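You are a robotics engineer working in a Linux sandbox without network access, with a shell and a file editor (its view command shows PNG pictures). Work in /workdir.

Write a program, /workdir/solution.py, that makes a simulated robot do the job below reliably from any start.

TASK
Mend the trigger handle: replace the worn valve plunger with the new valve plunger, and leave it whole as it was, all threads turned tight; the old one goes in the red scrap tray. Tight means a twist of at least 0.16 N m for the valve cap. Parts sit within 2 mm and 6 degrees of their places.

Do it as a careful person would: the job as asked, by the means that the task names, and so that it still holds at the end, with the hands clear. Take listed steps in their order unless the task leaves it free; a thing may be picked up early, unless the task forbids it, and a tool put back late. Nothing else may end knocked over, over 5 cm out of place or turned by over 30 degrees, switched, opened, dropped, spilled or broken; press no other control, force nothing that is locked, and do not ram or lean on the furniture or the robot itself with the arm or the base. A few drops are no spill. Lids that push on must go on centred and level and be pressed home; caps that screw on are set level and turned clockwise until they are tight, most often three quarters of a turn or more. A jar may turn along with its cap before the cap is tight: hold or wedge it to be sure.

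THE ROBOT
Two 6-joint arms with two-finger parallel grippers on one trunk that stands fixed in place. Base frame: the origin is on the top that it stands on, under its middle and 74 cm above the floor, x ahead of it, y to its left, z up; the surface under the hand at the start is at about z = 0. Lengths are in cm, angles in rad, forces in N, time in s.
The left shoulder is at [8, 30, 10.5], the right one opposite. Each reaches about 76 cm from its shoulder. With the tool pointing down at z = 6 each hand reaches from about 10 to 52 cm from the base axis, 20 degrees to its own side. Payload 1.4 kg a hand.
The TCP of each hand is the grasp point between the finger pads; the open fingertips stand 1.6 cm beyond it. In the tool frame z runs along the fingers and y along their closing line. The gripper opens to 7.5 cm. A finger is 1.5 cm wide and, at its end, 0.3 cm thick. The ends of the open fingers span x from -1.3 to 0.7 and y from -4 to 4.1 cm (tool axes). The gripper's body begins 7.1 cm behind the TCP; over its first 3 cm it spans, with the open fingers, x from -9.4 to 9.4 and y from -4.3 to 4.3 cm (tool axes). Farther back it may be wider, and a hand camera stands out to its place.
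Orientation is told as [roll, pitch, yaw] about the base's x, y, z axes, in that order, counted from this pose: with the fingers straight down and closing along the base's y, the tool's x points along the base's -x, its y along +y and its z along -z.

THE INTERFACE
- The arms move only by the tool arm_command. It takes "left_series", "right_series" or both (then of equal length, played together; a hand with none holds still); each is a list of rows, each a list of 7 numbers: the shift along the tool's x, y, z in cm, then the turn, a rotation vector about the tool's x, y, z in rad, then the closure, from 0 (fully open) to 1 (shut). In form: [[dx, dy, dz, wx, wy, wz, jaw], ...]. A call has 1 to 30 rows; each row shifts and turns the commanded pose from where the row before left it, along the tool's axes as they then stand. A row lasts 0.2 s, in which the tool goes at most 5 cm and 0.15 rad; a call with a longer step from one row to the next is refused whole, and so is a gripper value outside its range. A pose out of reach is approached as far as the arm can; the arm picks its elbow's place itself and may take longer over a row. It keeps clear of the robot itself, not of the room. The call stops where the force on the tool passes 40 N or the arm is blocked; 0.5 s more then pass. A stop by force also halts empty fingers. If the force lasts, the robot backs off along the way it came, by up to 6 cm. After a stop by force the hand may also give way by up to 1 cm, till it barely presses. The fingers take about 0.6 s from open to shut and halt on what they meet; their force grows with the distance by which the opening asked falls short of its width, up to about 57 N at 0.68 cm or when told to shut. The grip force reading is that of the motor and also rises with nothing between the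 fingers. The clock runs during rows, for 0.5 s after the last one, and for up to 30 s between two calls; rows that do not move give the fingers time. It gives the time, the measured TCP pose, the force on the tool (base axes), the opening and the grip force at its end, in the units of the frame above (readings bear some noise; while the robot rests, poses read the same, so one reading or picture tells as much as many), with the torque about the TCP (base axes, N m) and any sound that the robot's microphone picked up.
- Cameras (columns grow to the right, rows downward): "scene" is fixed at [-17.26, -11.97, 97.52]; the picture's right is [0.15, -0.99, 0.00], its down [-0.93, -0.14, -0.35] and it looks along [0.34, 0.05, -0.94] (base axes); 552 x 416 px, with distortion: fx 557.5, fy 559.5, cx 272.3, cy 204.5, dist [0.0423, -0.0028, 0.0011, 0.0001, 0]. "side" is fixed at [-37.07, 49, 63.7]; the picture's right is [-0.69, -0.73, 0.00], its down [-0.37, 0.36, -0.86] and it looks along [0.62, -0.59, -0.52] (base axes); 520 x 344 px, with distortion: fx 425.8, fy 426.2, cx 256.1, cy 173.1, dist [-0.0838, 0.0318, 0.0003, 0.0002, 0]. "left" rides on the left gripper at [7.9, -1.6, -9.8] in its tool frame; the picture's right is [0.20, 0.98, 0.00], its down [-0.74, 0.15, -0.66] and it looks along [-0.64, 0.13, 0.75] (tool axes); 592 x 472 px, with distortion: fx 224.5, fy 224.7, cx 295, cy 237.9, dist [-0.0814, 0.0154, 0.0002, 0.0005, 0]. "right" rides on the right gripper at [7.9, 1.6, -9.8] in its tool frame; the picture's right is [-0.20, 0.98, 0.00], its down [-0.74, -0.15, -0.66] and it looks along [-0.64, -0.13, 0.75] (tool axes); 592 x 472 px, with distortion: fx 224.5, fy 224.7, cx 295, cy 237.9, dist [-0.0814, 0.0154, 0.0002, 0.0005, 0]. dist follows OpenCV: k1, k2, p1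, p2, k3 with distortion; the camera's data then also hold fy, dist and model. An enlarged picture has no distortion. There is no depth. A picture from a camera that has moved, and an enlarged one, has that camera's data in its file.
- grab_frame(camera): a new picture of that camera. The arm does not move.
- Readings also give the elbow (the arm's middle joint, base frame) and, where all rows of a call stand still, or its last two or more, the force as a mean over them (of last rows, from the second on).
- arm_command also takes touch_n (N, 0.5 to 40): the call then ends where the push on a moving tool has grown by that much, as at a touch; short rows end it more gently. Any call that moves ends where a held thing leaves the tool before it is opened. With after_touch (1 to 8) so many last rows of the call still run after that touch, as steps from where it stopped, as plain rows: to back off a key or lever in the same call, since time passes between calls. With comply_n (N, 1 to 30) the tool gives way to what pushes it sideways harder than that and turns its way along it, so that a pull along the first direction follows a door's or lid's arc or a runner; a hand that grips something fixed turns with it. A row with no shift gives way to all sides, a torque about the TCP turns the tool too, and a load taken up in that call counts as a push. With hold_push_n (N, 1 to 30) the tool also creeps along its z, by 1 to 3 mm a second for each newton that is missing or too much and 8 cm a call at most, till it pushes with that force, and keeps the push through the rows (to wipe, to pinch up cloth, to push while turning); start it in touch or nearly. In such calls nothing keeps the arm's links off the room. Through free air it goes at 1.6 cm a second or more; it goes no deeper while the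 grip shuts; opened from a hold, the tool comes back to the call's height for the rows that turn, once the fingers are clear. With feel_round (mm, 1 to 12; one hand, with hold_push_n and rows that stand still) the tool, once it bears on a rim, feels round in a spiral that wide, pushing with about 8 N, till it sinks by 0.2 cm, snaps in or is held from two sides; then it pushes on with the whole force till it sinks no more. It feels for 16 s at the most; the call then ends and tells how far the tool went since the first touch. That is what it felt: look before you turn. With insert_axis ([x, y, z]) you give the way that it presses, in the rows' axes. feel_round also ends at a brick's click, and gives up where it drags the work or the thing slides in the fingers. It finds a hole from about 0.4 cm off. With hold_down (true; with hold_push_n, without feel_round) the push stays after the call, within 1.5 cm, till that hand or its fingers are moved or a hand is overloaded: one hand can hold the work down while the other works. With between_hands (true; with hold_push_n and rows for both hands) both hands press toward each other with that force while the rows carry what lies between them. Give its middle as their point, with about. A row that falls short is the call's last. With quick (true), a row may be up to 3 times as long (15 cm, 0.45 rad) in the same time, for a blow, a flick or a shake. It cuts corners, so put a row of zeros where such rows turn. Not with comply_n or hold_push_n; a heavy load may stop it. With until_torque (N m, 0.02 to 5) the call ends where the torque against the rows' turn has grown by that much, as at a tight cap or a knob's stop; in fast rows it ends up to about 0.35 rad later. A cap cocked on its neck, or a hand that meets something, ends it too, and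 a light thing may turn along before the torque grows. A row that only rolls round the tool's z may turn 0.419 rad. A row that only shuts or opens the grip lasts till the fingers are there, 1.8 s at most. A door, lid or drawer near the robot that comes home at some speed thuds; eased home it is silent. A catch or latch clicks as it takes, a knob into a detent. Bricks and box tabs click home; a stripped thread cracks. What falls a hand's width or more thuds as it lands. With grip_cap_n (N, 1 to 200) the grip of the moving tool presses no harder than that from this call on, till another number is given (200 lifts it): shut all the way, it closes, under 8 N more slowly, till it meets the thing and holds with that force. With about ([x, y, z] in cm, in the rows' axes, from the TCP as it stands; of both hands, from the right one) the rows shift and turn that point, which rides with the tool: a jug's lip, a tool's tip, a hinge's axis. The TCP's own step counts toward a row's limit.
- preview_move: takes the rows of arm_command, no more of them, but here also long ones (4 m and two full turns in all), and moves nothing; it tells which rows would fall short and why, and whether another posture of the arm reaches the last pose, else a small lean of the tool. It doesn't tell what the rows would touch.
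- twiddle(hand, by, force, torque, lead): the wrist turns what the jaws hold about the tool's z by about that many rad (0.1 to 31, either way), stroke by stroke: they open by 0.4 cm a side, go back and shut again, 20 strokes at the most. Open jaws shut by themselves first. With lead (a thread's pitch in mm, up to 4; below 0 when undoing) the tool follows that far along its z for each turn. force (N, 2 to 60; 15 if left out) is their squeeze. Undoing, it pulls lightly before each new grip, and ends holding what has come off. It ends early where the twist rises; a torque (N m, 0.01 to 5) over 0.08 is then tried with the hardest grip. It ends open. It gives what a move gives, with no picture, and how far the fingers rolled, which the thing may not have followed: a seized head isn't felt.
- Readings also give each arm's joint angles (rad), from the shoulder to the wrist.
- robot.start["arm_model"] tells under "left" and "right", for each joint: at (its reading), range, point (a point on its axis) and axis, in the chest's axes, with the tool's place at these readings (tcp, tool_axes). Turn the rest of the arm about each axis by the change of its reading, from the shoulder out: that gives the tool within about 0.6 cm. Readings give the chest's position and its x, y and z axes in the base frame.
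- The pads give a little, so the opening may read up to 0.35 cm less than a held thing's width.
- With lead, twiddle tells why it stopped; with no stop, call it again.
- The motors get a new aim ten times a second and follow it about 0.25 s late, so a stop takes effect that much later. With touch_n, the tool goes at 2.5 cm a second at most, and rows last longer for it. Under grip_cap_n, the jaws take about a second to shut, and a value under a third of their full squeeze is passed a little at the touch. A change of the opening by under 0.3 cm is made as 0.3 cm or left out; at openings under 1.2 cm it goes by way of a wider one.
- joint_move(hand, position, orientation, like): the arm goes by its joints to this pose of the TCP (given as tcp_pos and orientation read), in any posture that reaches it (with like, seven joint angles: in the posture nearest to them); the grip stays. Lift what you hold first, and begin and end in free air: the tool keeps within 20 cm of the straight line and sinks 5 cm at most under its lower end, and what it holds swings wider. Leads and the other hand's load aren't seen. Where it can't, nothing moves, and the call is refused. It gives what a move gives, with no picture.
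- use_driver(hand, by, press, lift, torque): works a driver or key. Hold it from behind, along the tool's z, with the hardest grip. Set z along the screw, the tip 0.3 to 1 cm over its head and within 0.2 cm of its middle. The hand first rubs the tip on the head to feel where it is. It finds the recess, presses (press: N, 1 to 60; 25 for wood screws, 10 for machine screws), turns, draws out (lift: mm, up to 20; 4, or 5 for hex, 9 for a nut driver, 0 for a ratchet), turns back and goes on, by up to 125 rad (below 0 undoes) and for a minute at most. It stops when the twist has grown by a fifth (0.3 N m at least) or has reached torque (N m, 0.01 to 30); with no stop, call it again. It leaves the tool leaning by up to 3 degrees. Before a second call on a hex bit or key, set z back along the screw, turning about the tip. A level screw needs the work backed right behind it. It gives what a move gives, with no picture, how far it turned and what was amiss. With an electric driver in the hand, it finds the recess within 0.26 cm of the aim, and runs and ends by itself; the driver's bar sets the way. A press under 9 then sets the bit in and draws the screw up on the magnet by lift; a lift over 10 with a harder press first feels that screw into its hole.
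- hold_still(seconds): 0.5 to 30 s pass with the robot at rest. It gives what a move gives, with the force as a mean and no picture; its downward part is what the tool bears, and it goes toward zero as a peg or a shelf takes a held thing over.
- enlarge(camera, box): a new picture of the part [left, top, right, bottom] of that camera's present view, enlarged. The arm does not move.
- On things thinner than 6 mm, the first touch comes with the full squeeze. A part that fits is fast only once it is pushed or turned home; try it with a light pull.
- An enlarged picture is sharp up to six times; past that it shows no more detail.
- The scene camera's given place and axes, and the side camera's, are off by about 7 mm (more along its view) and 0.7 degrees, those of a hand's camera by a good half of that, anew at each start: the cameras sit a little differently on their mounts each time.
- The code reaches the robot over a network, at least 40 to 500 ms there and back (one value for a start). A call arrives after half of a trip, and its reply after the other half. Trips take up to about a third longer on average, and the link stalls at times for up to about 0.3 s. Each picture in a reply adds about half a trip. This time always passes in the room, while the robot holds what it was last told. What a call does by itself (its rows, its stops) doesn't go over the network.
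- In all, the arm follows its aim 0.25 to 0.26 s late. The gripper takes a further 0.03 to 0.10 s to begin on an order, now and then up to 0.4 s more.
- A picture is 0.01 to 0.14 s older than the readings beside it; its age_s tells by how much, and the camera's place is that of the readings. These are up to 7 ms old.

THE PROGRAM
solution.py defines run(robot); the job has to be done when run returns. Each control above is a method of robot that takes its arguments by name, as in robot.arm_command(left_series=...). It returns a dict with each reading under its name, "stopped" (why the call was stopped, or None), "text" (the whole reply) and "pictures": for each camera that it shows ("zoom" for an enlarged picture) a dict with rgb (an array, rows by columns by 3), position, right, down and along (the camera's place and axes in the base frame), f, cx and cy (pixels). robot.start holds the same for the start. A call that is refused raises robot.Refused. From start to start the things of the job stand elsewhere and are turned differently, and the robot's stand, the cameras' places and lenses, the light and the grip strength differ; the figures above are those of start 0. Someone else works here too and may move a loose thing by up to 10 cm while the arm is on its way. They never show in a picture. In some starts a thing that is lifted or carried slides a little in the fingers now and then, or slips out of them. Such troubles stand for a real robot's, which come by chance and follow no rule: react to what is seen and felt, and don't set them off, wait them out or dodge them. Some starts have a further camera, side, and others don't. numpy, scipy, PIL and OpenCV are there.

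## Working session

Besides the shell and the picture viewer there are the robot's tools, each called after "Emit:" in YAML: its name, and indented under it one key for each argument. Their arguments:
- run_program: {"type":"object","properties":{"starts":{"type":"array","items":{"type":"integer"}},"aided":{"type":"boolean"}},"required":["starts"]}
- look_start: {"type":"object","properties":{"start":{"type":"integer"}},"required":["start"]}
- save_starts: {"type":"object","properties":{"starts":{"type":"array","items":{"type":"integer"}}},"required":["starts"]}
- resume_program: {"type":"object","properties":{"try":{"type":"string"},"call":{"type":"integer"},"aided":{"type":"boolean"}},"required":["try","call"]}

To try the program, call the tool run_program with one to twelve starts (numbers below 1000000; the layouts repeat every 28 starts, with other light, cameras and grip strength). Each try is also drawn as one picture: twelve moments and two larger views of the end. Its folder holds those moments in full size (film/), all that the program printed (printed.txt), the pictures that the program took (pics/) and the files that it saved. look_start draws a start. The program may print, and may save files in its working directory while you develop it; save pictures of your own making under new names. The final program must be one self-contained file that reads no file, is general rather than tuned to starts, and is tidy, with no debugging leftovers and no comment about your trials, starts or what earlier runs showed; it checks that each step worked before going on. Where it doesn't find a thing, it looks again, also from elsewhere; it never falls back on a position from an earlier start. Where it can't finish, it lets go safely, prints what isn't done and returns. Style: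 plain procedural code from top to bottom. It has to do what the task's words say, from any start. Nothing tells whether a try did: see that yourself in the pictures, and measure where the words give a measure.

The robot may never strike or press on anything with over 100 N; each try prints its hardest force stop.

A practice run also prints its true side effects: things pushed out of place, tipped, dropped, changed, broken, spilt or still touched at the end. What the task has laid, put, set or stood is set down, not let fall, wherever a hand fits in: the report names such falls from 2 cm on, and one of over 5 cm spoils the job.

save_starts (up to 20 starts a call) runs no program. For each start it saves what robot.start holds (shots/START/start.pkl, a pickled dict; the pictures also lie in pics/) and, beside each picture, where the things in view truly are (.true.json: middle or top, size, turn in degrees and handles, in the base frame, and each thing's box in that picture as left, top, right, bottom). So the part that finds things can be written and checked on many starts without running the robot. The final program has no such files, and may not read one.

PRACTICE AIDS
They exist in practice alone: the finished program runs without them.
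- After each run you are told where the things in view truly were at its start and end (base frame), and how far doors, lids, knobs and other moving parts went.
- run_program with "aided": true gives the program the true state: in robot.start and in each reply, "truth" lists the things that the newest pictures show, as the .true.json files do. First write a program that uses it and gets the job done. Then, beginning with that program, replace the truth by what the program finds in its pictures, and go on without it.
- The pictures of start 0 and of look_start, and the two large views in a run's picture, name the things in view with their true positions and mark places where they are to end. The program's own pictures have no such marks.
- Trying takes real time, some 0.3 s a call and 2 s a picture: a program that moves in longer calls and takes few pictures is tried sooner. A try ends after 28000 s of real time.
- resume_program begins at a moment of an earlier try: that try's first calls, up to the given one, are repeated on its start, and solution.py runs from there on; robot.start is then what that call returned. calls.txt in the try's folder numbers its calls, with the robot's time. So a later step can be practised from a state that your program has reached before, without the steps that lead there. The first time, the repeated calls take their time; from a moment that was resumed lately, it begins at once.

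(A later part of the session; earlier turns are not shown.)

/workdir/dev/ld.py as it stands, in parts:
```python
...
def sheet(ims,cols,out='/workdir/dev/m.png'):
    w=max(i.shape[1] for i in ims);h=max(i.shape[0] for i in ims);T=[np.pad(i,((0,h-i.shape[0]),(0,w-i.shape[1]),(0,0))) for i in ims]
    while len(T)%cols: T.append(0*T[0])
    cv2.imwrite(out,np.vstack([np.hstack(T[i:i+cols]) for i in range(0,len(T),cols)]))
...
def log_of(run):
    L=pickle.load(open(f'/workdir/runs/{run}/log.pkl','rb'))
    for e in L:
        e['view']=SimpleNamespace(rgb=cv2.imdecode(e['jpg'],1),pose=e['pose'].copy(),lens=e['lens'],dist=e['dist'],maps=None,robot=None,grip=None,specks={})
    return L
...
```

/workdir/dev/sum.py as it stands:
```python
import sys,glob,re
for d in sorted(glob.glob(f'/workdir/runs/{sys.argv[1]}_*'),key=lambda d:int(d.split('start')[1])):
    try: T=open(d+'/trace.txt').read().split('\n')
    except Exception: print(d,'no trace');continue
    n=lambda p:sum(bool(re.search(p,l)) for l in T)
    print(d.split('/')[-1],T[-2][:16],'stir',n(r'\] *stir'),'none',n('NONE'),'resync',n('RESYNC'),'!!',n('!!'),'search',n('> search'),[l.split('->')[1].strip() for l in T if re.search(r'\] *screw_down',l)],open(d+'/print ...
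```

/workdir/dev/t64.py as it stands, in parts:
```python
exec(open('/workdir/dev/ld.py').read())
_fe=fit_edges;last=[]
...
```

Emit:
run_program:
  starts: [212,241,91,124,359,446,584,613,643,657,690,703]
  aided: false

```text
start 212: the program ran to its end; ended at 544 s after 305 calls; force stops 0; side effects: none; picture: runs/031_start212/film.png
truly, at the start (base frame, cm): new valve plunger middle [11.8, -18.4, 2.3], turned -46.0 degrees; valve cap middle [39.2, -24.4, 7.6], turned 135.0 degrees; red scrap tray top [60.5, -32.8, 0.4], turned 129.0 degrees; leaflet middle [30.6, -49.6, 13.3], turned 128.0 degrees; red scrap tray middle [60.5, -32.8, 1.5], turned 129.0 degrees; spares board middle [24.4, -6.0, 0.8], turned 135.0 degrees
truly, at the end (base frame, cm): new valve plunger middle [39.2, -24.4, 6.3], turned -53.0 degrees; valve spring middle [39.2, -24.4, 7.5], turned 122.0 degrees; valve cap middle [39.2, -24.4, 7.6], turned 160.0 degrees; worn valve plunger middle [59.4, -30.7, 2.7], turned -175.0 degrees; red scrap tray top [60.5, -32.8, 0.4], turned 129.0 degrees; leaflet middle [30.6, -49.6, 13.3], turned 128.0 degrees; red scrap tray middle [60.5, -32.8, 1.5], turned 129.0 degrees; spares board middle [24.4, -6.0, 0.8], turned 135.0 degrees

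start 241: the program ran to its end; ended at 541 s after 312 calls; force stops 0; side effects: none; picture: runs/031_start241/film.png
truly, at the start (base frame, cm): new valve plunger middle [11.7, 3.7, 2.3], turned 92.0 degrees; valve cap middle [14.5, 20.0, 7.6], turned -90.0 degrees; red scrap tray top [17.4, 53.0, 0.4], turned -112.0 degrees; plain trigger housing middle [46.9, -30.9, 2.3], turned -91.0 degrees; returns bench stock tray middle [50.0, -31.0, 2.3], turned -89.0 degrees; plain trigger housing middle [53.1, -30.8, 2.3], turned -86.0 degrees; leaflet middle [46.7, 23.6, 13.3], turned -71.0 degrees; red scrap tray middle [17.4, 53.0, 1.5], turned -112.0 degrees; spares board middle [12.0, -3.5, 0.8], turned -90.0 degrees
truly, at the end (base frame, cm): new valve plunger middle [14.5, 20.0, 6.3], turned 107.0 degrees; valve spring middle [14.4, 20.0, 7.5], turned -60.0 degrees; valve cap middle [14.5, 20.0, 7.6], turned -50.0 degrees; worn valve plunger middle [16.9, 53.4, 2.7], turned 7.0 degrees; red scrap tray top [17.4, 53.0, 0.4], turned -112.0 degrees; plain trigger housing middle [46.9, -30.9, 2.3], turned -91.0 degrees; returns bench stock tray middle [50.0, -31.0, 2.3], turned -89.0 degrees; plain trigger housing middle [53.1, -30.8, 2.3], turned -86.0 degrees; spares board middle [12.0, -3.5, 0.8], turned -90.0 degrees; leaflet middle [46.7, 23.6, 13.3], turned -71.0 degrees; red scrap tray middle [17.4, 53.0, 1.5], turned -112.0 degrees
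Picking up again: the worn plunger slipped out of the fingers.

start 91: the program ran to its end; ended at 641 s after 313 calls; force stops 0; side effects: none; picture: runs/031_start91/film.png
truly, at the start (base frame, cm): new valve plunger middle [16.8, 0.3, 2.3], turned 95.0 degrees; valve cap middle [39.2, -24.4, 7.6], turned 135.0 degrees; red scrap tray top [58.3, -47.6, 0.4], turned 108.0 degrees; leaflet middle [25.2, -53.6, 13.3], turned 140.0 degrees; red scrap tray middle [58.3, -47.6, 1.5], turned 108.0 degrees; spares board middle [24.4, -6.0, 0.8], turned 135.0 degrees
truly, at the end (base frame, cm): new valve plunger middle [39.2, -24.4, 6.3], turned 39.0 degrees; valve spring middle [39.3, -24.4, 7.5], turned 134.0 degrees; valve cap middle [39.2, -24.4, 7.6], turned -173.0 degrees; worn valve plunger middle [57.4, -44.9, 2.7], turned 154.0 degrees; red scrap tray top [58.3, -47.6, 0.4], turned 108.0 degrees; spares board middle [24.4, -6.0, 0.8], turned 135.0 degrees; leaflet middle [25.2, -53.6, 13.3], turned 140.0 degrees; red scrap tray middle [58.3, -47.6, 1.5], turned 108.0 degrees

start 124: the program ran to its end; ended at 677 s after 381 calls; force stops 0; side effects: none; picture: runs/031_start124/film.png
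truly, at the start (base frame, cm): new valve plunger middle [8.0, -12.4, 2.3], turned 45.0 degrees; valve cap middle [39.2, -24.4, 7.6], turned 135.0 degrees; red scrap tray top [67.5, -37.4, 0.4], turned 108.0 degrees; leaflet middle [30.1, -47.6, 13.3], turned 122.0 degrees; spares board middle [24.4, -6.0, 0.8], turned 135.0 degrees; red scrap tray middle [67.5, -37.4, 1.5], turned 108.0 degrees
truly, at the end (base frame, cm): new valve plunger middle [39.3, -24.4, 6.3], turned -106.0 degrees; valve spring middle [41.8, -14.3, 1.3], turned -122.0 degrees; valve cap middle [21.9, -16.1, 1.6], turned 117.0 degrees; worn valve plunger middle [65.6, -35.4, 2.7], turned 102.0 degrees; red scrap tray top [67.5, -37.4, 0.4], turned 108.0 degrees; spares board middle [24.4, -6.0, 0.8], turned 135.0 degrees; red scrap tray middle [67.5, -37.4, 1.5], turned 108.0 degrees; leaflet middle [32.5, -51.9, 13.3], turned 123.0 degrees
Stopped: the spring could not be picked up. Not done: put the spring back; screw the cap on tight.

start 359: the program did not end by itself; ended at 262 s after 140 calls; force stops 0; side effects: none; picture: runs/031_start359/film.png
truly, at the start (base frame, cm): new valve plunger middle [21.0, 1.4, 2.3], turned -43.0 degrees; valve cap middle [14.5, 20.0, 7.6], turned -90.0 degrees; red scrap tray top [7.1, 52.2, 0.4], turned -128.0 degrees; plain trigger housing middle [46.9, -30.9, 2.3], turned -91.0 degrees; returns bench stock tray middle [50.0, -31.0, 2.3], turned -89.0 degrees; plain trigger housing middle [53.1, -30.8, 2.3], turned -86.0 degrees; leaflet middle [46.0, 8.2, 13.3], turned -82.0 degrees; red scrap tray middle [7.1, 52.2, 1.5], turned -128.0 degrees; spares board middle [12.0, -3.5, 0.8], turned -90.0 degrees
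truly, at the end (base frame, cm): new valve plunger middle [21.0, 1.4, 2.3], turned -43.0 degrees; valve spring middle [25.9, 26.3, 1.3], turned -109.0 degrees; valve cap middle [23.8, 16.4, 1.6], turned -37.0 degrees; worn valve plunger middle [6.9, 52.5, 2.7], turned 42.0 degrees; red scrap tray top [7.1, 52.2, 0.4], turned -128.0 degrees; red scrap tray middle [7.1, 52.2, 1.5], turned -128.0 degrees; plain trigger housing middle [46.9, -30.9, 2.3], turned -91.0 degrees; returns bench stock tray middle [50.0, -31.0, 2.3], turned -89.0 degrees; plain trigger housing middle [53.1, -30.8, 2.3], turned -86.0 degrees; leaflet middle [46.0, 8.2, 13.3], turned -82.0 degrees; spares board middle [12.0, -3.5, 0.8], turned -90.0 degrees

start 446: the program ran to its end; ended at 631 s after 319 calls; force stops 0; side effects: none; picture: runs/031_start446/film.png
truly, at the start (base frame, cm): new valve plunger middle [10.3, -15.0, 2.3], turned -49.0 degrees; valve cap middle [14.5, 20.0, 7.6], turned -90.0 degrees; red scrap tray top [21.9, 51.1, 0.4], turned -111.0 degrees; plain trigger housing middle [46.9, -30.9, 2.3], turned -91.0 degrees; returns bench stock tray middle [50.0, -31.0, 2.3], turned -89.0 degrees; plain trigger housing middle [53.1, -30.8, 2.3], turned -86.0 degrees; red scrap tray middle [21.9, 51.1, 1.5], turned -111.0 degrees; leaflet middle [36.4, 8.6, 13.3], turned -92.0 degrees; spares board middle [12.0, -3.5, 0.8], turned -90.0 degrees
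truly, at the end (base frame, cm): new valve plunger middle [14.5, 20.0, 6.3], turned 90.0 degrees; valve spring middle [14.4, 20.0, 7.5], turned -71.0 degrees; valve cap middle [14.5, 20.0, 7.6], turned -61.0 degrees; worn valve plunger middle [22.5, 52.2, 2.7], turned -23.0 degrees; red scrap tray top [21.9, 51.1, 0.4], turned -111.0 degrees; plain trigger housing middle [46.9, -30.9, 2.3], turned -91.0 degrees; returns bench stock tray middle [50.0, -31.0, 2.3], turned -89.0 degrees; plain trigger housing middle [53.1, -30.8, 2.3], turned -86.0 degrees; leaflet middle [36.4, 8.6, 13.3], turned -92.0 degrees; spares board middle [12.0, -3.5, 0.8], turned -90.0 degrees; red scrap tray middle [21.9, 51.1, 1.5], turned -111.0 degrees
Picking up again: the worn plunger slipped out of the fingers.

start 584: the program ran to its end; ended at 588 s after 304 calls; force stops 0; side effects: none; picture: runs/031_start584/film.png
truly, at the start (base frame, cm): new valve plunger middle [21.6, -38.9, 2.3], turned 171.0 degrees; valve cap middle [14.5, -20.0, 7.6], turned -90.0 degrees; red scrap tray top [12.6, 12.6, 0.4], turned -124.0 degrees; spares board middle [12.0, -43.5, 0.8], turned -90.0 degrees; leaflet middle [37.3, -30.6, 13.3], turned -82.0 degrees; red scrap tray middle [12.6, 12.6, 1.5], turned -124.0 degrees; returns bench stock tray middle [50.0, -71.0, 2.3], turned -89.0 degrees; plain trigger housing middle [53.1, -70.8, 2.3], turned -86.0 degrees
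truly, at the end (base frame, cm): new valve plunger middle [14.5, -20.0, 6.3], turned -90.0 degrees; valve spring middle [14.5, -20.1, 7.5], turned -110.0 degrees; valve cap middle [14.5, -20.0, 7.6], turned -66.0 degrees; worn valve plunger middle [11.8, 9.3, 2.7], turned -102.0 degrees; red scrap tray top [12.6, 12.6, 0.4], turned -124.0 degrees; leaflet middle [37.3, -30.6, 13.3], turned -82.0 degrees; spares board middle [12.0, -43.5, 0.8], turned -90.0 degrees; red scrap tray middle [12.6, 12.6, 1.5], turned -124.0 degrees

start 613: the program ran to its end; ended at 580 s after 297 calls; force stops 0; side effects: none; picture: runs/031_start613/film.png
truly, at the start (base frame, cm): new valve plunger middle [20.9, 22.3, 2.3], turned 41.0 degrees; valve cap middle [14.5, 20.0, 7.6], turned -90.0 degrees; red scrap tray top [12.7, 49.5, 0.4], turned -115.0 degrees; plain trigger housing middle [46.9, -30.9, 2.3], turned -91.0 degrees; leaflet middle [41.3, 24.0, 13.3], turned -103.0 degrees; returns bench stock tray middle [50.0, -31.0, 2.3], turned -89.0 degrees; plain trigger housing middle [53.1, -30.8, 2.3], turned -86.0 degrees; red scrap tray middle [12.7, 49.5, 1.5], turned -115.0 degrees; spares board middle [12.0, -3.5, 0.8], turned -90.0 degrees
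truly, at the end (base frame, cm): new valve plunger middle [14.5, 20.0, 6.3], turned 11.0 degrees; valve spring middle [14.4, 20.0, 7.5], turned -89.0 degrees; valve cap middle [14.5, 20.0, 7.6], turned -64.0 degrees; worn valve plunger middle [13.0, 50.3, 2.7], turned 25.0 degrees; red scrap tray top [12.7, 49.5, 0.4], turned -115.0 degrees; plain trigger housing middle [46.9, -30.9, 2.3], turned -91.0 degrees; returns bench stock tray middle [50.0, -31.0, 2.3], turned -89.0 degrees; plain trigger housing middle [53.1, -30.8, 2.3], turned -86.0 degrees; leaflet middle [41.3, 24.0, 13.3], turned -103.0 degrees; spares board middle [12.0, -3.5, 0.8], turned -90.0 degrees; red scrap tray middle [12.7, 49.5, 1.5], turned -115.0 degrees

start 643: the program ran to its end; ended at 673 s after 307 calls; force stops 0; side effects: none; picture: runs/031_start643/film.png
truly, at the start (base frame, cm): new valve plunger middle [22.1, 19.6, 2.3], turned 115.0 degrees; valve cap middle [14.5, 20.0, 7.6], turned -90.0 degrees; red scrap tray top [10.7, 51.4, 0.4], turned -83.0 degrees; plain trigger housing middle [46.9, -30.9, 2.3], turned -91.0 degrees; returns bench stock tray middle [50.0, -31.0, 2.3], turned -89.0 degrees; plain trigger housing middle [53.1, -30.8, 2.3], turned -86.0 degrees; leaflet middle [46.4, 17.5, 13.3], turned -84.0 degrees; red scrap tray middle [10.7, 51.4, 1.5], turned -83.0 degrees; spares board middle [12.0, -3.5, 0.8], turned -90.0 degrees
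truly, at the end (base frame, cm): new valve plunger middle [14.5, 20.0, 6.3], turned 99.0 degrees; valve spring middle [14.5, 20.1, 7.5], turned -89.0 degrees; valve cap middle [14.5, 20.0, 7.6], turned -164.0 degrees; worn valve plunger middle [10.3, 52.3, 2.7], turned 26.0 degrees; red scrap tray top [10.7, 51.4, 0.4], turned -83.0 degrees; plain trigger housing middle [46.9, -30.9, 2.3], turned -91.0 degrees; returns bench stock tray middle [50.0, -31.0, 2.3], turned -89.0 degrees; plain trigger housing middle [53.1, -30.8, 2.3], turned -86.0 degrees; spares board middle [12.0, -3.5, 0.8], turned -90.0 degrees; leaflet middle [46.4, 17.5, 13.3], turned -84.0 degrees; red scrap tray middle [10.7, 51.4, 1.5], turned -83.0 degrees

start 657: the program ran to its end; ended at 588 s after 303 calls; force stops 0; side effects: none; picture: runs/031_start657/film.png
truly, at the start (base frame, cm): new valve plunger middle [45.1, -22.8, 2.3], turned -139.0 degrees; valve cap middle [39.2, -24.4, 7.6], turned 135.0 degrees; red scrap tray top [60.5, -31.2, 0.4], turned 98.0 degrees; red scrap tray middle [60.5, -31.2, 1.5], turned 98.0 degrees; leaflet middle [24.3, -55.1, 13.3], turned 140.0 degrees; spares board middle [24.4, -6.0, 0.8], turned 135.0 degrees
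truly, at the end (base frame, cm): new valve plunger middle [39.3, -24.4, 6.3], turned -138.0 degrees; valve spring middle [39.3, -24.4, 7.5], turned 122.0 degrees; valve cap middle [39.2, -24.4, 7.6], turned -176.0 degrees; worn valve plunger middle [58.9, -29.4, 1.1], turned -102.0 degrees; red scrap tray top [60.4, -31.2, 0.4], turned 98.0 degrees; red scrap tray middle [60.4, -31.2, 1.5], turned 98.0 degrees; spares board middle [24.4, -6.0, 0.8], turned 135.0 degrees; leaflet middle [24.3, -55.1, 13.3], turned 140.0 degrees

start 690: the program ran to its end; ended at 637 s after 309 calls; force stops 0; side effects: none; picture: runs/031_start690/film.png
truly, at the start (base frame, cm): new valve plunger middle [52.1, 31.3, 2.3], turned -6.0 degrees; valve cap middle [39.2, 24.4, 7.6], turned 45.0 degrees; red scrap tray top [38.4, 4.0, 0.4], turned 59.0 degrees; spares board middle [57.6, 39.2, 0.8], turned 45.0 degrees; leaflet middle [27.3, 52.6, 13.3], turned 30.0 degrees; red scrap tray middle [38.4, 4.0, 1.5], turned 59.0 degrees
truly, at the end (base frame, cm): new valve plunger middle [39.2, 24.4, 6.2], turned -17.0 degrees; valve spring middle [39.2, 24.4, 7.5], turned 36.0 degrees; valve cap middle [39.2, 24.4, 7.6], turned 98.0 degrees; worn valve plunger middle [38.9, 4.6, 2.7], turned 17.0 degrees; red scrap tray top [38.4, 4.0, 0.4], turned 59.0 degrees; red scrap tray middle [38.4, 4.0, 1.5], turned 59.0 degrees; spares board middle [57.6, 39.2, 0.8], turned 45.0 degrees; leaflet middle [27.3, 52.6, 13.3], turned 30.0 degrees

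start 703: the program did not end by itself; ended at 424 s after 203 calls; force stops 0; side effects: none; picture: runs/031_start703/film.png
truly, at the start (base frame, cm): new valve plunger middle [21.2, 13.1, 2.3], turned 76.0 degrees; valve cap middle [14.5, 20.0, 7.6], turned -90.0 degrees; red scrap tray top [13.1, 49.6, 0.4], turned -93.0 degrees; plain trigger housing middle [46.9, -30.9, 2.3], turned -91.0 degrees; leaflet middle [39.3, 29.5, 13.3], turned -97.0 degrees; returns bench stock tray middle [50.0, -31.0, 2.3], turned -89.0 degrees; plain trigger housing middle [53.1, -30.8, 2.3], turned -86.0 degrees; red scrap tray middle [13.1, 49.6, 1.5], turned -93.0 degrees; spares board middle [12.0, -3.5, 0.8], turned -90.0 degrees
truly, at the end (base frame, cm): new valve plunger middle [14.5, 20.0, 6.3], turned 108.0 degrees; valve spring middle [14.4, 20.0, 7.5], turned -92.0 degrees; valve cap middle [-2.1, 12.7, 1.6], turned 142.0 degrees; worn valve plunger middle [13.2, 49.7, 2.7], turned 21.0 degrees; red scrap tray top [13.1, 49.6, 0.4], turned -93.0 degrees; plain trigger housing middle [46.9, -30.9, 2.3], turned -91.0 degrees; returns bench stock tray middle [50.0, -31.0, 2.3], turned -89.0 degrees; plain trigger housing middle [53.1, -30.8, 2.3], turned -86.0 degrees; spares board middle [12.0, -3.5, 0.8], turned -90.0 degrees; leaflet middle [39.3, 29.5, 13.3], turned -97.0 degrees; red scrap tray middle [13.1, 49.6, 1.5], turned -93.0 degrees
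```

```bash
cd /workdir; python dev/sum.py 031; for s in 359 703; do echo == $s; ls runs/031_start$s | grep -v job_ | tr '\n' ' '; cat runs/031_start$s/printed.txt | tail -5; tail -8 runs/031_start$s/trace.txt | cut -c1-200; tail -3 runs/031_start$s/calls.txt | cut -c1-300; done
```

```text
031_start91 [640s c313] END stir 1 none 0 resync 0 !! 0 search 1 ['True'] 
031_start124 [677s c381] END stir 0 none 18 resync 0 !! 0 search 3 [] Stopped: the spring could not be picked up. Not done: put the spring back; screw the cap on tight.
031_start212 [544s c305] END stir 0 none 2 resync 0 !! 0 search 1 ['True'] 
031_start241 [541s c312] END stir 0 none 0 resync 0 !! 0 search 1 ['True'] Picking up again: the worn plunger slipped out of the fingers.
031_start359 [261s c139] > ta stir 0 none 1 resync 0 !! 0 search 1 [] 
031_start446 [631s c319] END stir 0 none 2 resync 0 !! 0 search 1 ['True'] Picking up again: the worn plunger slipped out of the fingers.
031_start584 [588s c304] END stir 0 none 0 resync 0 !! 0 search 1 ['True'] 
031_start613 [580s c297] END stir 0 none 0 resync 0 !! 0 search 1 ['True'] 
031_start643 [672s c307] END stir 0 none 1 resync 0 !! 0 search 1 ['True'] 
031_start657 [588s c303] END stir 0 none 0 resync 0 !! 0 search 1 ['True'] 
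031_start690 [637s c309] END stir 0 none 0 resync 0 !! 0 search 1 ['True'] 
031_start703 [422s c202] > ta stir 0 none 0 resync 0 !! 0 search 1 [] 
== 359
calls.txt film film.png pics printed.txt solution.py trace.txt [239s c123]  fit worn plunger share 0.71 n 88 at [14.62 19.77  7.61] tilt[ 0.9 -0.4] d [ 0.01  0.04 -0.08] 
[239s c123] take_from_valve worn plunger -> True 
[239s c123] > scrap worn plunger
[245s c124]  travel  -> True tcp [ 6.8  53.04 10.79] tilt[-0.5  1.2] slack [  1   6  -7 -14   4  -8] gap 0.76 foot [ 6.72 53.12  5.86] tilt[ 0.3 -0.8]
[256s c135]  lower 1.20 -1.50 0.40 -> -0.74 tcp [ 6.9  52.45  4.59] tilt[-0.2  0.8] slack [ -3  28  35 -45 -14  14] gap 0.76 foot [ 6.85 52.49 -0.34] tilt[ 0.1 -0.4]
[261s c139]  in_tray  -> True 
[261s c139] scrap worn plunger -> True 
[261s c139] > take_from_bench new plunger
138 260.7 s arm_command
139 260.8 s grab_frame
140 262.1 s arm_command
== 703
calls.txt film film.png pics printed.txt solution.py trace.txt [392s c184] take_from_bench spring -> None 
[392s c184] > insert spring
[399s c185]  travel  -> True tcp [14.59 19.9  12.18] tilt[-1.7  0.4] slack [  9  -7  12 -20 -10  13] gap 1.33 foot [14.57 19.96  9.42] tilt[-0.1  0.2]
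[399s c186]  fit spring share 0.72 n 98 at [14.58 19.96  9.42] tilt[-0.3  0.1] d [ 0.01  0.   -0.  ] 
[406s c189]  settle 0.05 -> 0.05 tcp [14.75 19.65 11.58] tilt[-2.   0.5] slack [  3 -15  15 -13  -9  -5] gap 1.33 foot [14.73 19.71  8.81] tilt[0.1 0. ]
[418s c199]  lower 2.60 -0.40 -> -0.09 tcp [14.77 19.66  8.87] tilt[-1.8  0.3] slack [  5  11  24 -24  -4   5] gap 1.33 foot [14.76 19.71  6.11] tilt[-0.2  0.2]
[422s c202] insert spring -> True 
[422s c202] > take_from_bench cap
201 420.3 s arm_command
202 422.5 s arm_command
203 424.0 s arm_command
```

```bash
cd /workdir && grep -n "take_from_bench spring" runs/031_start124/trace.txt | head; sed -n '/> take_from_bench spring/,$p' runs/031_start124/trace.txt | cut -c1-180 | head -70
```

```text
125:[422s c245] > take_from_bench spring
[422s c245] > take_from_bench spring
[424s c246]  > stand_up spring
[437s c247]   travel  -> True tcp [35.54 -9.37  7.07] tilt[0.  0.1] slack [ -3  17  12 -18  -8  -7] gap 3.68
[442s c251]   settle 0.15 3 -> 0.19 tcp [35.32 -9.48  2.7 ] tilt[-0.2 -0.1] slack [-8  7 -7  2  3  6] gap 3.68
[448s c256]   lower 1 -0.90 -> 0.24 tcp [35.46 -9.26  1.94] tilt[0.2 0.1] slack [ -7  30  22 -31   4  -9] gap 3.66
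[455s c259]   close_on spring 5.30 -> True tcp [35.45 -9.21  7.51] tilt[-0.3 -0.2] slack [  4 -30 -18   5  -7  -5] gap 1.17 foot [34.1  -7.9   6.39] tilt[ 40.7 -40.4]
[455s c259]   > park spring ([18.  4.  0.] tilt[0. 0.], [14.  4.  0.] tilt[0. 0.], [22.  6.  0.] tilt[0. 0.])
[458s c260]    travel  -> True tcp [17.77  4.08  6.83] tilt[-0.1  0.2] slack [ -3  23 -30  18  -5  20] gap 1.17 foot [18.26  5.9   5.72] tilt[-15.1 -55.3]
[458s c261]    crowded [18.  4.  0.] -> False 
[463s c264]    settle 0.15 2 -> 0.36 tcp [17.7   4.1   2.68] tilt[-0.1  0.1] slack [-18   7  27 -36  10 -19] gap 1.15 foot [18.21  5.91  1.56] tilt[-15.7 -55.1]
[465s c266]    lower 0.80 -0.90 -> 0.83 tcp [17.71  4.09  2.53] tilt[-0.4  0.3] slack [-17  32  34 -48  23 -13] gap 1.15 foot [18.2   5.91  1.42] tilt[-15.3 -55.2]
[470s c269]    > find spring
[471s c270]      travel  -> True tcp [18.39  5.91 11.32] tilt[0.3 0.5] slack [  6  30 -31  21 -13  14] gap 3.15
[471s c270]     lookout [18.2   5.91  1.42] -> True 
[471s c271]      fit spring NONE 
[471s c273]      fit spring NONE 
[471s c273]      fallen spring NOT 
[471s c273]     sight spring -> False 
[471s c276]     > search spring
[479s c277]       travel  -> True tcp [18.56  6.47 10.99] tilt[ 0.  -0.1] slack [  7  32 -39  22 -10  -9] gap 3.15
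[479s c277]      lookout [18.39  6.66  0.  ] 11 0 -> True 
[479s c278]       fit spring share 0.58 n 39 at [18.29  6.71  0.26] tilt[2.  0.4] d [-0.09  0.05  0.26] 
[479s c278]      sight spring -> True 
[479s c278]     search spring -> None 
[479s c278]    find spring -> None 
[479s c278]   park spring ([18.  4.  0.] tilt[0. 0.], [14.  4.  0.] tilt[0. 0.], [22.  6.  0.] tilt[0. 0.]) -> True 
[479s c278]  stand_up spring -> None 
[485s c280]  travel  -> True tcp [18.04  6.2   8.34] tilt[ 6.7 24.4] slack [ -1 -17  10 -17 -12   5] gap 3.66
[485s c281]   fit spring NONE 
[485s c283]   fit spring NONE 
[485s c283]   fallen spring share 0.46 at [18.55  6.59  1.1 ] tilt[22.5 52.7] 
[485s c283]  sight spring -> True 
[494s c284]  > stand_up spring
[497s c285]   travel  -> True tcp [19.04  8.55  7.07] tilt[-1.   0.6] slack [-11  27 -29  19  11  11] gap 3.66
[499s c286]   settle 0.15 3 -> 0.16 tcp [19.25  8.46  2.79] tilt[0.1 0.1] slack [  0  26  19 -24  14 -15] gap 3.66
[502s c288]   lower 1 -0.90 -> 1.05 tcp [19.29  8.47  2.75] tilt[0.  0.4] slack [  0  34  30 -36  16 -11] gap 3.66
[510s c292]   close_on spring 5.30 -> False tcp [19.44  8.24  8.64] tilt[0.2 0.2] slack [  0   9 -25  12  12  -3] gap 3.5
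[510s c292]   > find spring
[512s c293]     travel  -> True tcp [18.45  6.39 10.75] tilt[-0.2 -0.7] slack [  2 -23   7  12  -8 -17] gap 3.5
[512s c293]    lookout [18.55  6.59  1.1 ] -> True 
[512s c295]     fit spring share 0.58 n 39 at [18.35  6.71  0.43] tilt[1.2 0.1] d [-0.13 -0.19  0.43] 
[512s c295]    sight spring -> True 
[512s c295]   find spring -> None 
[512s c295]  stand_up spring -> None 
[518s c297]  travel  -> True tcp [18.29  6.43  8.75] tilt[ 7.  24.1] slack [ -3 -23  19 -25 -15 -12] gap 3.8
[518s c298]   fit spring NONE 
[518s c300]   fit spring NONE 
[518s c300]   fallen spring share 0.46 at [18.64  6.86  0.91] tilt[21.1 53.2] 
[518s c300]  sight spring -> True 
[526s c301]  > stand_up spring
[530s c302]   travel  -> True tcp [19.16  8.7   7.08] tilt[-1.1  0.6] slack [ -7  31 -30  17  11  15] gap 3.8
[532s c303]   settle 0.15 3 -> 0.11 tcp [19.31  8.56  2.79] tilt[-0.3 -0.2] slack [  2  29  21 -32  18  -1] gap 3.8
[534s c305]   lower 1 -0.90 -> 1.02 tcp [19.27  8.63  2.72] tilt[-0.2 -0. ] slack [  0  33  37 -51  18 -13] gap 3.8
[543s c309]   close_on spring 5.30 -> False tcp [20.    8.21  8.08] tilt[ 0.9 -0.8] slack [  0   6 -36  21  -4  -5] gap 3.5
[543s c309]   > find spring
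[545s c310]     travel  -> True tcp [18.81  6.28 11.01] tilt[ 0.  -1.1] slack [  6 -19  11   8 -14 -15] gap 3.5
[545s c310]    lookout [18.64  6.86  0.91] -> True 
[545s c312]     fit spring NONE 
[545s c312]     fallen spring NOT 
[545s c312]    sight spring -> False 
[545s c315]    > search spring
[551s c316]      travel  -> True tcp [18.62  6.76 10.46] tilt[-0.1 -0.1] slack [ 10 -24  -1  -8 -11 -11] gap 3.5
[551s c316]     lookout [18.34  6.73  0.  ] 11 0 -> True 
[551s c317]      fit spring NONE 
[551s c319]      fit spring share 0.51 n 38 at [18.47  6.87  0.33] tilt[-0.1 -2. ] d [-0.12 -0.09  0.33] 
[551s c319]     sight spring -> True 
[551s c319]    search spring -> None 
[551s c319]   find spring -> None 
[551s c319]  stand_up spring -> None 
[559s c321]  travel  -> True tcp [18.26  6.63  8.69] tilt[ 6.6 24.1] slack [  2 -24  17 -24  -8   8] gap 3.8
```

```bash
cd /workdir && ls -la runs/031_start359 runs/031_start703 | grep -v "^total"; free -m; nproc; df -h /workdir | tail -1; cat /sys/fs/cgroup/memory.max /sys/fs/cgroup/memory.peak /sys/fs/cgroup/memory.events 2>/dev/null; dmesg 2>/dev/null | tail -5
```

```text
runs/031_start359:
drwxr-xr-x  4 agent agent     4096 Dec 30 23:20 .
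drwxr-xr-x 76 agent agent     4096 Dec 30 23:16 ..
-rw-r--r--  1 agent agent     3151 Jan  1  1970 calls.txt
drwxr-xr-x  2 agent agent     4096 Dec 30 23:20 film
-rw-r--r--  1 agent agent  1213498 Jan  1  1970 film.png
-rw-r--r--  1 agent agent 28584184 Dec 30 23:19 job_112.pkl
-rw-r--r--  1 agent agent 28584182 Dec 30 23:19 job_123.pkl
-rw-r--r--  1 agent agent 33401202 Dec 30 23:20 job_139.pkl
-rw-r--r--  1 agent agent 22157170 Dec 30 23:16 job_18.pkl
-rw-r--r--  1 agent agent 22160348 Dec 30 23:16 job_20.pkl
-rw-r--r--  1 agent agent 22160506 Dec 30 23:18 job_73.pkl
-rw-r--r--  1 agent agent 26418363 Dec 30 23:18 job_86.pkl
-rw-r--r--  1 agent agent 26418361 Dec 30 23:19 job_97.pkl
drwxr-xr-x  2 agent agent     4096 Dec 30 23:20 pics
-rw-r--r--  1 agent agent        0 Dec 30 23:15 printed.txt
-rw-r--r--  1 agent agent    95724 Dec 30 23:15 solution.py
-rw-r--r--  1 agent agent     7532 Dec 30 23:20 trace.txt

runs/031_start703:
drwxr-xr-x  4 agent agent     4096 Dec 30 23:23 .
drwxr-xr-x 76 agent agent     4096 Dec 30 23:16 ..
-rw-r--r--  1 agent agent     4642 Jan  1  1970 calls.txt
drwxr-xr-x  2 agent agent     4096 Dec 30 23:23 film
-rw-r--r--  1 agent agent  1266433 Jan  1  1970 film.png
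-rw-r--r--  1 agent agent 28583630 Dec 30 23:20 job_107.pkl
-rw-r--r--  1 agent agent 28583628 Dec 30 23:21 job_114.pkl
-rw-r--r--  1 agent agent 33400648 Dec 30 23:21 job_129.pkl
-rw-r--r--  1 agent agent 33400454 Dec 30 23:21 job_145.pkl
-rw-r--r--  1 agent agent 33400489 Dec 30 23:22 job_170.pkl
-rw-r--r--  1 agent agent 22157167 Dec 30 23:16 job_18.pkl
-rw-r--r--  1 agent agent 33400328 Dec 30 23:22 job_184.pkl
-rw-r--r--  1 agent agent 22159794 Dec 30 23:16 job_20.pkl
-rw-r--r--  1 agent agent 33400330 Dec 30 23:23 job_202.pkl
-rw-r--r--  1 agent agent 22159952 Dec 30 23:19 job_72.pkl
-rw-r--r--  1 agent agent 26417809 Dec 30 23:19 job_86.pkl
-rw-r--r--  1 agent agent 26417807 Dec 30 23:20 job_94.pkl
drwxr-xr-x  2 agent agent     4096 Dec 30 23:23 pics
-rw-r--r--  1 agent agent        0 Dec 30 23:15 printed.txt
-rw-r--r--  1 agent agent    95724 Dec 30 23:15 solution.py
-rw-r--r--  1 agent agent    10463 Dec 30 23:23 trace.txt
               total        used        free      shared  buff/cache   available
Mem:            3984         358        2641          13        1216        3626
Swap:              0           0           0
2
/dev/vda        252G   17G   65G  20% /
```

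```bash
cd /workdir && cat dev/ld.py; sed -n '1,125p' runs/031_start124/trace.txt | grep -v "roll_round\|settle\|twist" | cut -c1-170 | head -70
```

```text
import glob,pickle,sys,time,os
sys.path.insert(0,'/workdir/dev');from lay import truth as TR
for _f in sorted(glob.glob('/workdir/src/*.py')): exec(compile(open(_f).read(),_f,'exec'))
np.set_printoptions(precision=2,suppress=True,linewidth=200)
def start_of(s): return pickle.load(open(f'/workdir/shots/{s}/start.pkl','rb'))
def sheet(ims,cols,out='/workdir/dev/m.png'):
    w=max(i.shape[1] for i in ims);h=max(i.shape[0] for i in ims);T=[np.pad(i,((0,h-i.shape[0]),(0,w-i.shape[1]),(0,0))) for i in ims]
    while len(T)%cols: T.append(0*T[0])
    cv2.imwrite(out,np.vstack([np.hstack(T[i:i+cols]) for i in range(0,len(T),cols)]))
def drawfit(view,model,pose,S=1):
    im=cv2.resize(view.rgb[:,:,::-1],None,fx=S,fy=S,interpolation=cv2.INTER_CUBIC).copy()
    e=model(carry(inverse(pose),view.pose[:3,3]));u,n,seen=edge_pixels(view,pose,e)
    for p,s in zip(u,seen):
        if abs(p).max()<2000: cv2.circle(im,tuple(np.round((p+.5)*S-.5).astype(int).tolist()),1,(255,0,255) if s else (0,255,255),-1)
    return im
def log_of(run):
    L=pickle.load(open(f'/workdir/runs/{run}/log.pkl','rb'))
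    for e in L:
        e['view']=SimpleNamespace(rgb=cv2.imdecode(e['jpg'],1),pose=e['pose'].copy(),lens=e['lens'],dist=e['dist'],maps=None,robot=None,grip=None,specks={})
    return L
def refine(items,model_of,g,steps,spread_g=None,rounds=5,widths=(2,1.5),extra=None):
    """items: namespaces view,image,pose,prior,spread,grain,arg ; model_of(g,arg)->model(eye). BA over dict g (keys in steps)."""
    keys=list(steps);g0=dict(g)
    for it in range(rounds):
        H=np.diag([1/steps[k]**2 for k in keys]);b=-H@np.array([g[k]-g0[k] for k in keys]);n=0;tot=0;rs=[]
        for d in items:
            m=model_of(g,d.arg);f=fit_edges(d.view,d.image,m,d.pose,d.prior,d.spread,widths,d.grain);d.pose=f.pose;d.fit=f
            if f.share<getattr(d,'least',.5): continue
            eye=carry(inverse(d.pose),d.view.pose[:3,3]);E=m(eye);u,nr,seen=edge_pixels(d.view,d.pose,E)
            ms,fo=find_edges(d.image,u,nr,E,widths[-1],d.grain);ok=fo&seen;t=u+nr*ms[:,None]
            def res(E,pose): return np.r_[((project(d.view,carry(pose,E[ok,:3]))-t[ok])*nr[ok]).sum(1)/d.grain/.5,step_of(inverse(d.prior)@pose)/d.spread]
            r=res(E,d.pose);Jg=[]
            for k in keys:
                E2=model_of({**g,k:g[k]+1e-4},d.arg)(eye)
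                Jg.append((res(E2,d.pose)-r)/1e-4 if len(E2)==len(E) else 0*r)
            Jg=np.array(Jg).T;Jp=np.array([(res(E,d.pose@nudge(s))-r)/1e-4 for s in 1e-4*np.eye(6)]).T
            K=np.eye(len(MIXES))[E[ok,9].astype(int)];nb=len(MIXES)
            Jp=np.vstack([np.c_[Jp,np.vstack([K,np.zeros((6,nb))])],np.c_[np.zeros((nb,6)),2*np.eye(nb)]]);Jg=np.vstack([Jg,np.zeros((nb,len(keys)))]);r=np.r_[r,np.zeros(nb)]
            w=np.r_[1/np.sqrt(1+(r[:ok.sum()]/1.0)**2),np.ones(6+nb)];Jg*=w[:,None];Jp*=w[:,None];r=r*w
            Q=lambda X:X-Jp@np.linalg.lstsq(Jp,X,rcond=None)[0]
            H+=Jg.T@Q(Jg);b-=Jg.T@Q(r);n+=1;tot+=f.share
        dx=np.linalg.solve(H,b)
        for k,v in zip(keys,dx): g[k]+=v
        print(it,n,round(tot/max(n,1),3),'maxstep',np.abs(dx).max().round(3),flush=True)
    print({k:round(float(v),3) for k,v in g.items()});print('sd',dict(zip(keys,np.sqrt(np.diag(np.linalg.inv(H))).round(3).tolist())))
    return g
def recal(run,s,verbose=False):
    """calibrate again from a log, as the program would; returns arm, other, handle, log"""
    L=log_of(run);h=L[0]['cam'];st=start_of(s);a=make_arm(st,h);o=make_arm(st,'left' if h=='right' else 'right');cam0=a.camera;H=L[0]['places']['handle'];exp=step_of(H)[[0,1,5]];S=[];pics=[st['pictures'][h]]
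    for e in L:
        if e['tag']!='cal' or e['box']: continue
        v=e['view'];a.angles=e['angles'];a.heading=e['heading'];pics.append({**pics[0],'rgb':v.rgb});F=fit_fingers(pics,cam0)
        if not S: a.camera=inverse(F.pose)
        v.pose=tool_now(a)@a.camera;v.robot=robot_depth(v,[a,o]);guess=H
        if len(S)<2:
            place,score=locate([v],HANDLE_PROBES,.6,guess[:2,3],8);guess=flat(*place) if score>.4 else guess
        f=fit_handle(v,guess,rough=len(S)<4)
        if f:
            if verbose: print('   ',round(f.share,2),round(F.share,2),step_of(inverse(guess@frame(9*UP))@f.pose@frame(9*UP))*[1,1,1,57,57,57])
            S.append(make_sighting(a,v,f));a.true,a.camera,H,ms=solve_calibration(a,S,F,exp)
    print(run,len(S),np.degrees(a.read.zero-a.true.zero).round(1),step_of(a.true.tool@inverse(a.read.tool)).round(3),step_of(H)[[0,1,5]],TR(s)['valve cap']['centre'],ms.round(1))
    for e in L:
        a.angles=e['angles'];a.heading=e['heading'];a.gap=e['gap'];e['view'].pose=tool_now(a)@a.camera;e['view'].robot=robot_depth(e['view'],[a,o]);e['tool']=tool_now(a)
    return a,o,H,L
def job_of(run,call):
    d=pickle.load(open(f'/workdir/runs/{run}/job_{call}.pkl','rb'));return SimpleNamespace(robot=SimpleNamespace(start=d.pop('start')),**d)
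def rooms_of(job,q,gap=None):
    c,r=arm_spheres(job.arm,q,job.arm.gap if gap is None else gap)
    return {n:(round(float((box_distance(b,c)[0]-r).min()),1),int((box_distance(b,c)[0]-r).argmin())) for n,(m,b) in obstacles(job).items()}
def all_views(job,run,call):
    a=job.arm;keep=a.angles,a.gap,a.held;V=[]
    for e in log_of(run):
        if e['box'] is None and e['call']<=int(call):
            v=e['view'];a.angles=e['angles'];a.gap=e['gap'];a.held=None
            if e['cam']==a.hand: v.pose=tool_pose(a.true,a.angles)@a.camera
            v.robot=robot_depth(v,[a,job.other]);v.bare=None;V.append(v)
    a.angles,a.gap,a.held=keep
    for v in job.views: v.bare=None
    first=sorted(glob.glob(f'/workdir/runs/{run}/job_*.pkl'),key=lambda f:int(f.split('_')[-1][:-4]))[0]
    V0=pickle.load(open(first,'rb'))['views'][:2]
    for v in V0: v.bare=None
    job.views=V0+V;job.recent=0
[0s c0]  {'leaflet': array([ 29.8 , -47.  ,   2.08]), 'handle': array([ 39.  , -24.3 ,   2.29]), 'tray': array([ 67.33, -37.33,  -1.26])}
[5s c1]  travel  -> True tcp [ 34.11 -25.16  15.86] tilt[8.1 1.6] slack [  7   9 -17  13  12 -12] gap 7.5
[9s c3]  travel  -> True tcp [ 39.07 -24.44  19.79] tilt[21.5  3.8] slack [  5 -17  15 -16  10 -18] gap 7.5
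[12s c5]  travel  -> True tcp [ 35.82 -31.96  13.92] tilt[ 5.3 -0.6] slack [  0  11  15  10 -12 -12] gap 7.5
[15s c7]  travel  -> True tcp [ 34.23 -25.45  13.05] tilt[ 0.1 -0.1] slack [  8  14  15  11 -14 -10] gap 7.5
[15s c8]  travel None -> False tcp [ 34.24 -25.55  13.16] tilt[ 0.3 -0.2] slack [  8  14  15  11 -14 -10] gap 7.5
[22s c9]  travel  -> True tcp [ 38.92 -24.34  19.66] tilt[21.4  3.8] slack [ -6 -17 -24 -14 -14  19] gap 7.5
[24s c11]  travel  -> True tcp [ 33.47 -18.57  13.96] tilt[4.9 2.4] slack [ 8 15 13  8 14 21] gap 7.5
[24s c12]  travel None -> False tcp [ 33.48 -18.57  13.98] tilt[5.  2.4] slack [ 8 15 13  8 14 21] gap 7.5
[24s c12]  travel None -> False tcp [ 33.48 -18.57  13.98] tilt[5.  2.4] slack [ 8 15 13  8 14 21] gap 7.5
[28s c13]  travel  -> True tcp [ 30.21 -25.86  12.89] tilt[-0.1 -0.2] slack [ -7 -17  10  12  10 -19] gap 7.5
[28s c14] cal right [-0.  -0.2  0.3  6.4  0.9 -2.2] H [ 39.13 -24.44   2.35] 
[28s c14] > search new plunger
[33s c15]   travel  -> True tcp [  7.94 -12.15  11.02] tilt[-0.   0.4] slack [  8 -17  13  -8 -11  13] gap 7.5
[33s c15]  lookout [  7.92 -12.35   0.  ] 11 0 -> True 
[33s c16]   fit new plunger share 0.95 n 160 at [  8.29 -12.     0.35] tilt[ 1.  -1.1] d [0.37 0.35 0.35] 
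[33s c16]  sight new plunger -> True 
[33s c16] search new plunger -> None 
[33s c16] > unscrew 
[33s c16]  stroke_range  -> (0.30, 1.50) 
[41s c18]  travel  -> True tcp [ 39.45 -24.58  11.71] tilt[ 1.  -0.1] slack [ -2  18 -22  13  -8  -7] gap 4.99
[258s c149]  fit cap share 0.96 n 156 at [ 39.36 -24.41   9.78] tilt[-5.2 -0.9] d [-0.07 -0.08  0.13] 
[258s c149] unscrew  -> True 
[258s c149] > park cap
[263s c150]  travel  -> True tcp [ 21.79 -16.06   8.1 ] tilt[1.8 1.1] slack [ -2 -11   9 -13  14  17] gap 2.9 foot [ 21.79 -16.03   5.34] tilt[-0.2 -0.3]
[263s c151]  crowded [ 22. -16.   0.] -> False 
[263s c152]  fit cap share 0.86 n 139 at [ 21.81 -16.03   5.28] tilt[-0.8  0.1] d [ 0.03 -0.   -0.06] 
[271s c157]  lower 0.80 -0.90 -> 0.24 tcp [ 21.95 -15.98   3.05] tilt[0.9 1.3] slack [ -5  25  27 -36   7  17] gap 2.9 foot [ 21.94 -15.94   0.24] tilt[ 0.1 -0.1]
[276s c161]   fit cap share 0.81 n 142 at [ 21.85 -16.04   0.54] tilt[ 0.8 -0.4] d [-0.09 -0.1   0.3 ] 
[276s c161]  sight cap -> True 
[276s c161] park cap -> True 
[276s c161] > take_from_valve spring
[283s c163]  travel  -> True tcp [ 38.82 -24.34  11.99] tilt[24.5  4.2] slack [ -7   8 -18 -13   3  12] gap 3.5
[294s c169]  close_on spring 3.00 -> True tcp [ 38.75 -24.55  11.62] tilt[23.9  4.1] slack [  1 -24 -22  15  -9   6] gap 1.31 foot [ 39.12 -24.48   8.87] tilt[0.7 0.1]
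[294s c170]  fit spring share 0.60 n 155 at [ 39.64 -24.43   8.82] tilt[ 0.6 -0.1] d [ 0.51  0.05 -0.05] 
[294s c170] take_from_valve spring -> True 
[294s c170] > park spring
[301s c171]  travel  -> True tcp [33.11 -7.5   8.18] tilt[ 18.9 -15.5] slack [  2  23 -33  20  20  27] gap 1.31 foot [33.79 -8.11  5.38] tilt[ 0.3 -0.3]
[301s c172]  crowded [34. -8.  0.] -> False 
[301s c173]  fit spring NONE 
[301s c174]  fit spring NONE 
[313s c179]  lower 0.80 -0.90 -> 0.18 tcp [33.33 -7.19  2.97] tilt[ 19.2 -15.6] slack [ -3  28  24 -21 -11  28] gap 1.29 foot [34.03 -7.8   0.18] tilt[-0.1 -0.2]
[318s c183]   fit spring NONE 
[318s c185]   fit spring NONE 
[318s c185]   fallen spring share 0.49 at [34.1  -8.    0.59] tilt[ 40.5 -40.5] 
[318s c185]  sight spring -> True 
[318s c185] park spring -> True 
[318s c185] > take_from_valve worn plunger
[334s c187]  travel  -> True tcp [ 38.66 -24.54  12.67] tilt[24.3 -1.2] slack [ -8  12 -12 -26  14   1] gap 2.99
[344s c193]  close_on worn plunger 3.85 -> True tcp [ 38.45 -24.42  12.38] tilt[24.1 -1. ] slack [ -2 -21 -24  12  -4   0] gap 0.78 foot [ 38.84 -24.45   7.49] tilt[0.9 0
[344s c194]  fit worn plunger share 0.66 n 93 at [ 38.99 -24.43   7.6 ] tilt[1.9 0.1] d [0.16 0.02 0.12] 
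[344s c194] take_from_valve worn plunger -> True 
[344s c194] > scrap worn plunger
[351s c195]  travel  -> True tcp [ 64.   -34.9    9.92] tilt[ 28.8 -15. ] slack [ -4  29 -59  24  22  18] gap 0.78 foot [ 65.31 -35.31   5.31] tilt[-8.8  0.4]
[359s c203]  lower 1.20 -1.50 0.40 -> 0.26 tcp [ 65.03 -35.01   5.33] tilt[ 27.1 -15.2] slack [ -4   8  28 -11  -8   8] gap 0.78 foot [ 66.17 -35.44   0.68] tilt[-6.7  0.
[368s c210]  in_tray  -> True 
[368s c210] scrap worn plunger -> True 
[368s c210] > take_from_bench new plunger
[378s c213]  travel  -> True tcp [  8.68 -12.69  10.5 ] tilt[-20.9  13.6] slack [  1   0   8  10 -18 -10] gap 3.17
[378s c214]   fit new plunger share 0.90 n 152 at [  8.13 -12.03   0.37] tilt[-0.1 -0.8] d [-0.16 -0.03  0.02] 
[378s c214]  sight new plunger -> True 
[380s c216]   fit new plunger share 0.92 n 154 at [  8.17 -11.99   0.41] tilt[-0.2 -0.6] d [0.04 0.04 0.04] 
[380s c216]  sight new plunger -> True 
[388s c219]  close_on new plunger 5.30 -> True tcp [  8.65 -12.22  10.62] tilt[-21.2  13.4] slack [  4   6 -24   9   8   4] gap 0.76 foot [  8.26 -11.94   5.91] tilt[-0. 
[388s c220]  fit new plunger share 0.87 n 124 at [  8.3  -11.99   5.89] tilt[-0.2 -0.3] d [ 0.04 -0.05 -0.02] 
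[388s c220] take_from_bench new plunger -> None 
[388s c220] > insert new plunger
[394s c221]  travel  -> True tcp [ 38.86 -24.55  12.58] tilt[25.1 -1.1] slack [  1  10 -23 -15  21  22] gap 0.76 foot [ 39.28 -24.56   7.85] tilt[-0.1  0.1]
[394s c222]  fit new plunger share 0.80 n 113 at [ 39.23 -24.55   7.91] tilt[-0.6  0.1] d [-0.05  0.01  0.05] 
[416s c242]  lower 3.45 -0.40 -> 0.06 tcp [ 38.97 -24.45   8.74] tilt[24.8 -1. ] slack [  0   0  27 -29  10  -4] gap 0.76 foot [ 39.31 -24.44   4.06] tilt[-0.3 -0. ]
```

```bash
cd /workdir && cat > dev/t61.py <<'EOF'
import sys
exec(open('/workdir/dev/ld.py').read())
run=sys.argv[1];calls=[int(c) for c in sys.argv[2:]]
L=log_of(run);ims=[]
for e in L:
    if e['call'] in calls:
        im=e['view'].rgb[:,:,::-1].copy();im=cv2.resize(im,(444,354),interpolation=cv2.INTER_AREA)
        cv2.putText(im,f"c{e['call']} {e['tag'][-30:]}",(4,16),0,.5,(255,255,255),1);ims.append(im)
sheet(ims,4)
EOF
python dev/t61.py 031_start124 170 173 183 185 271 273 278 281 283 295 312 319
```

```text
(no output)
```

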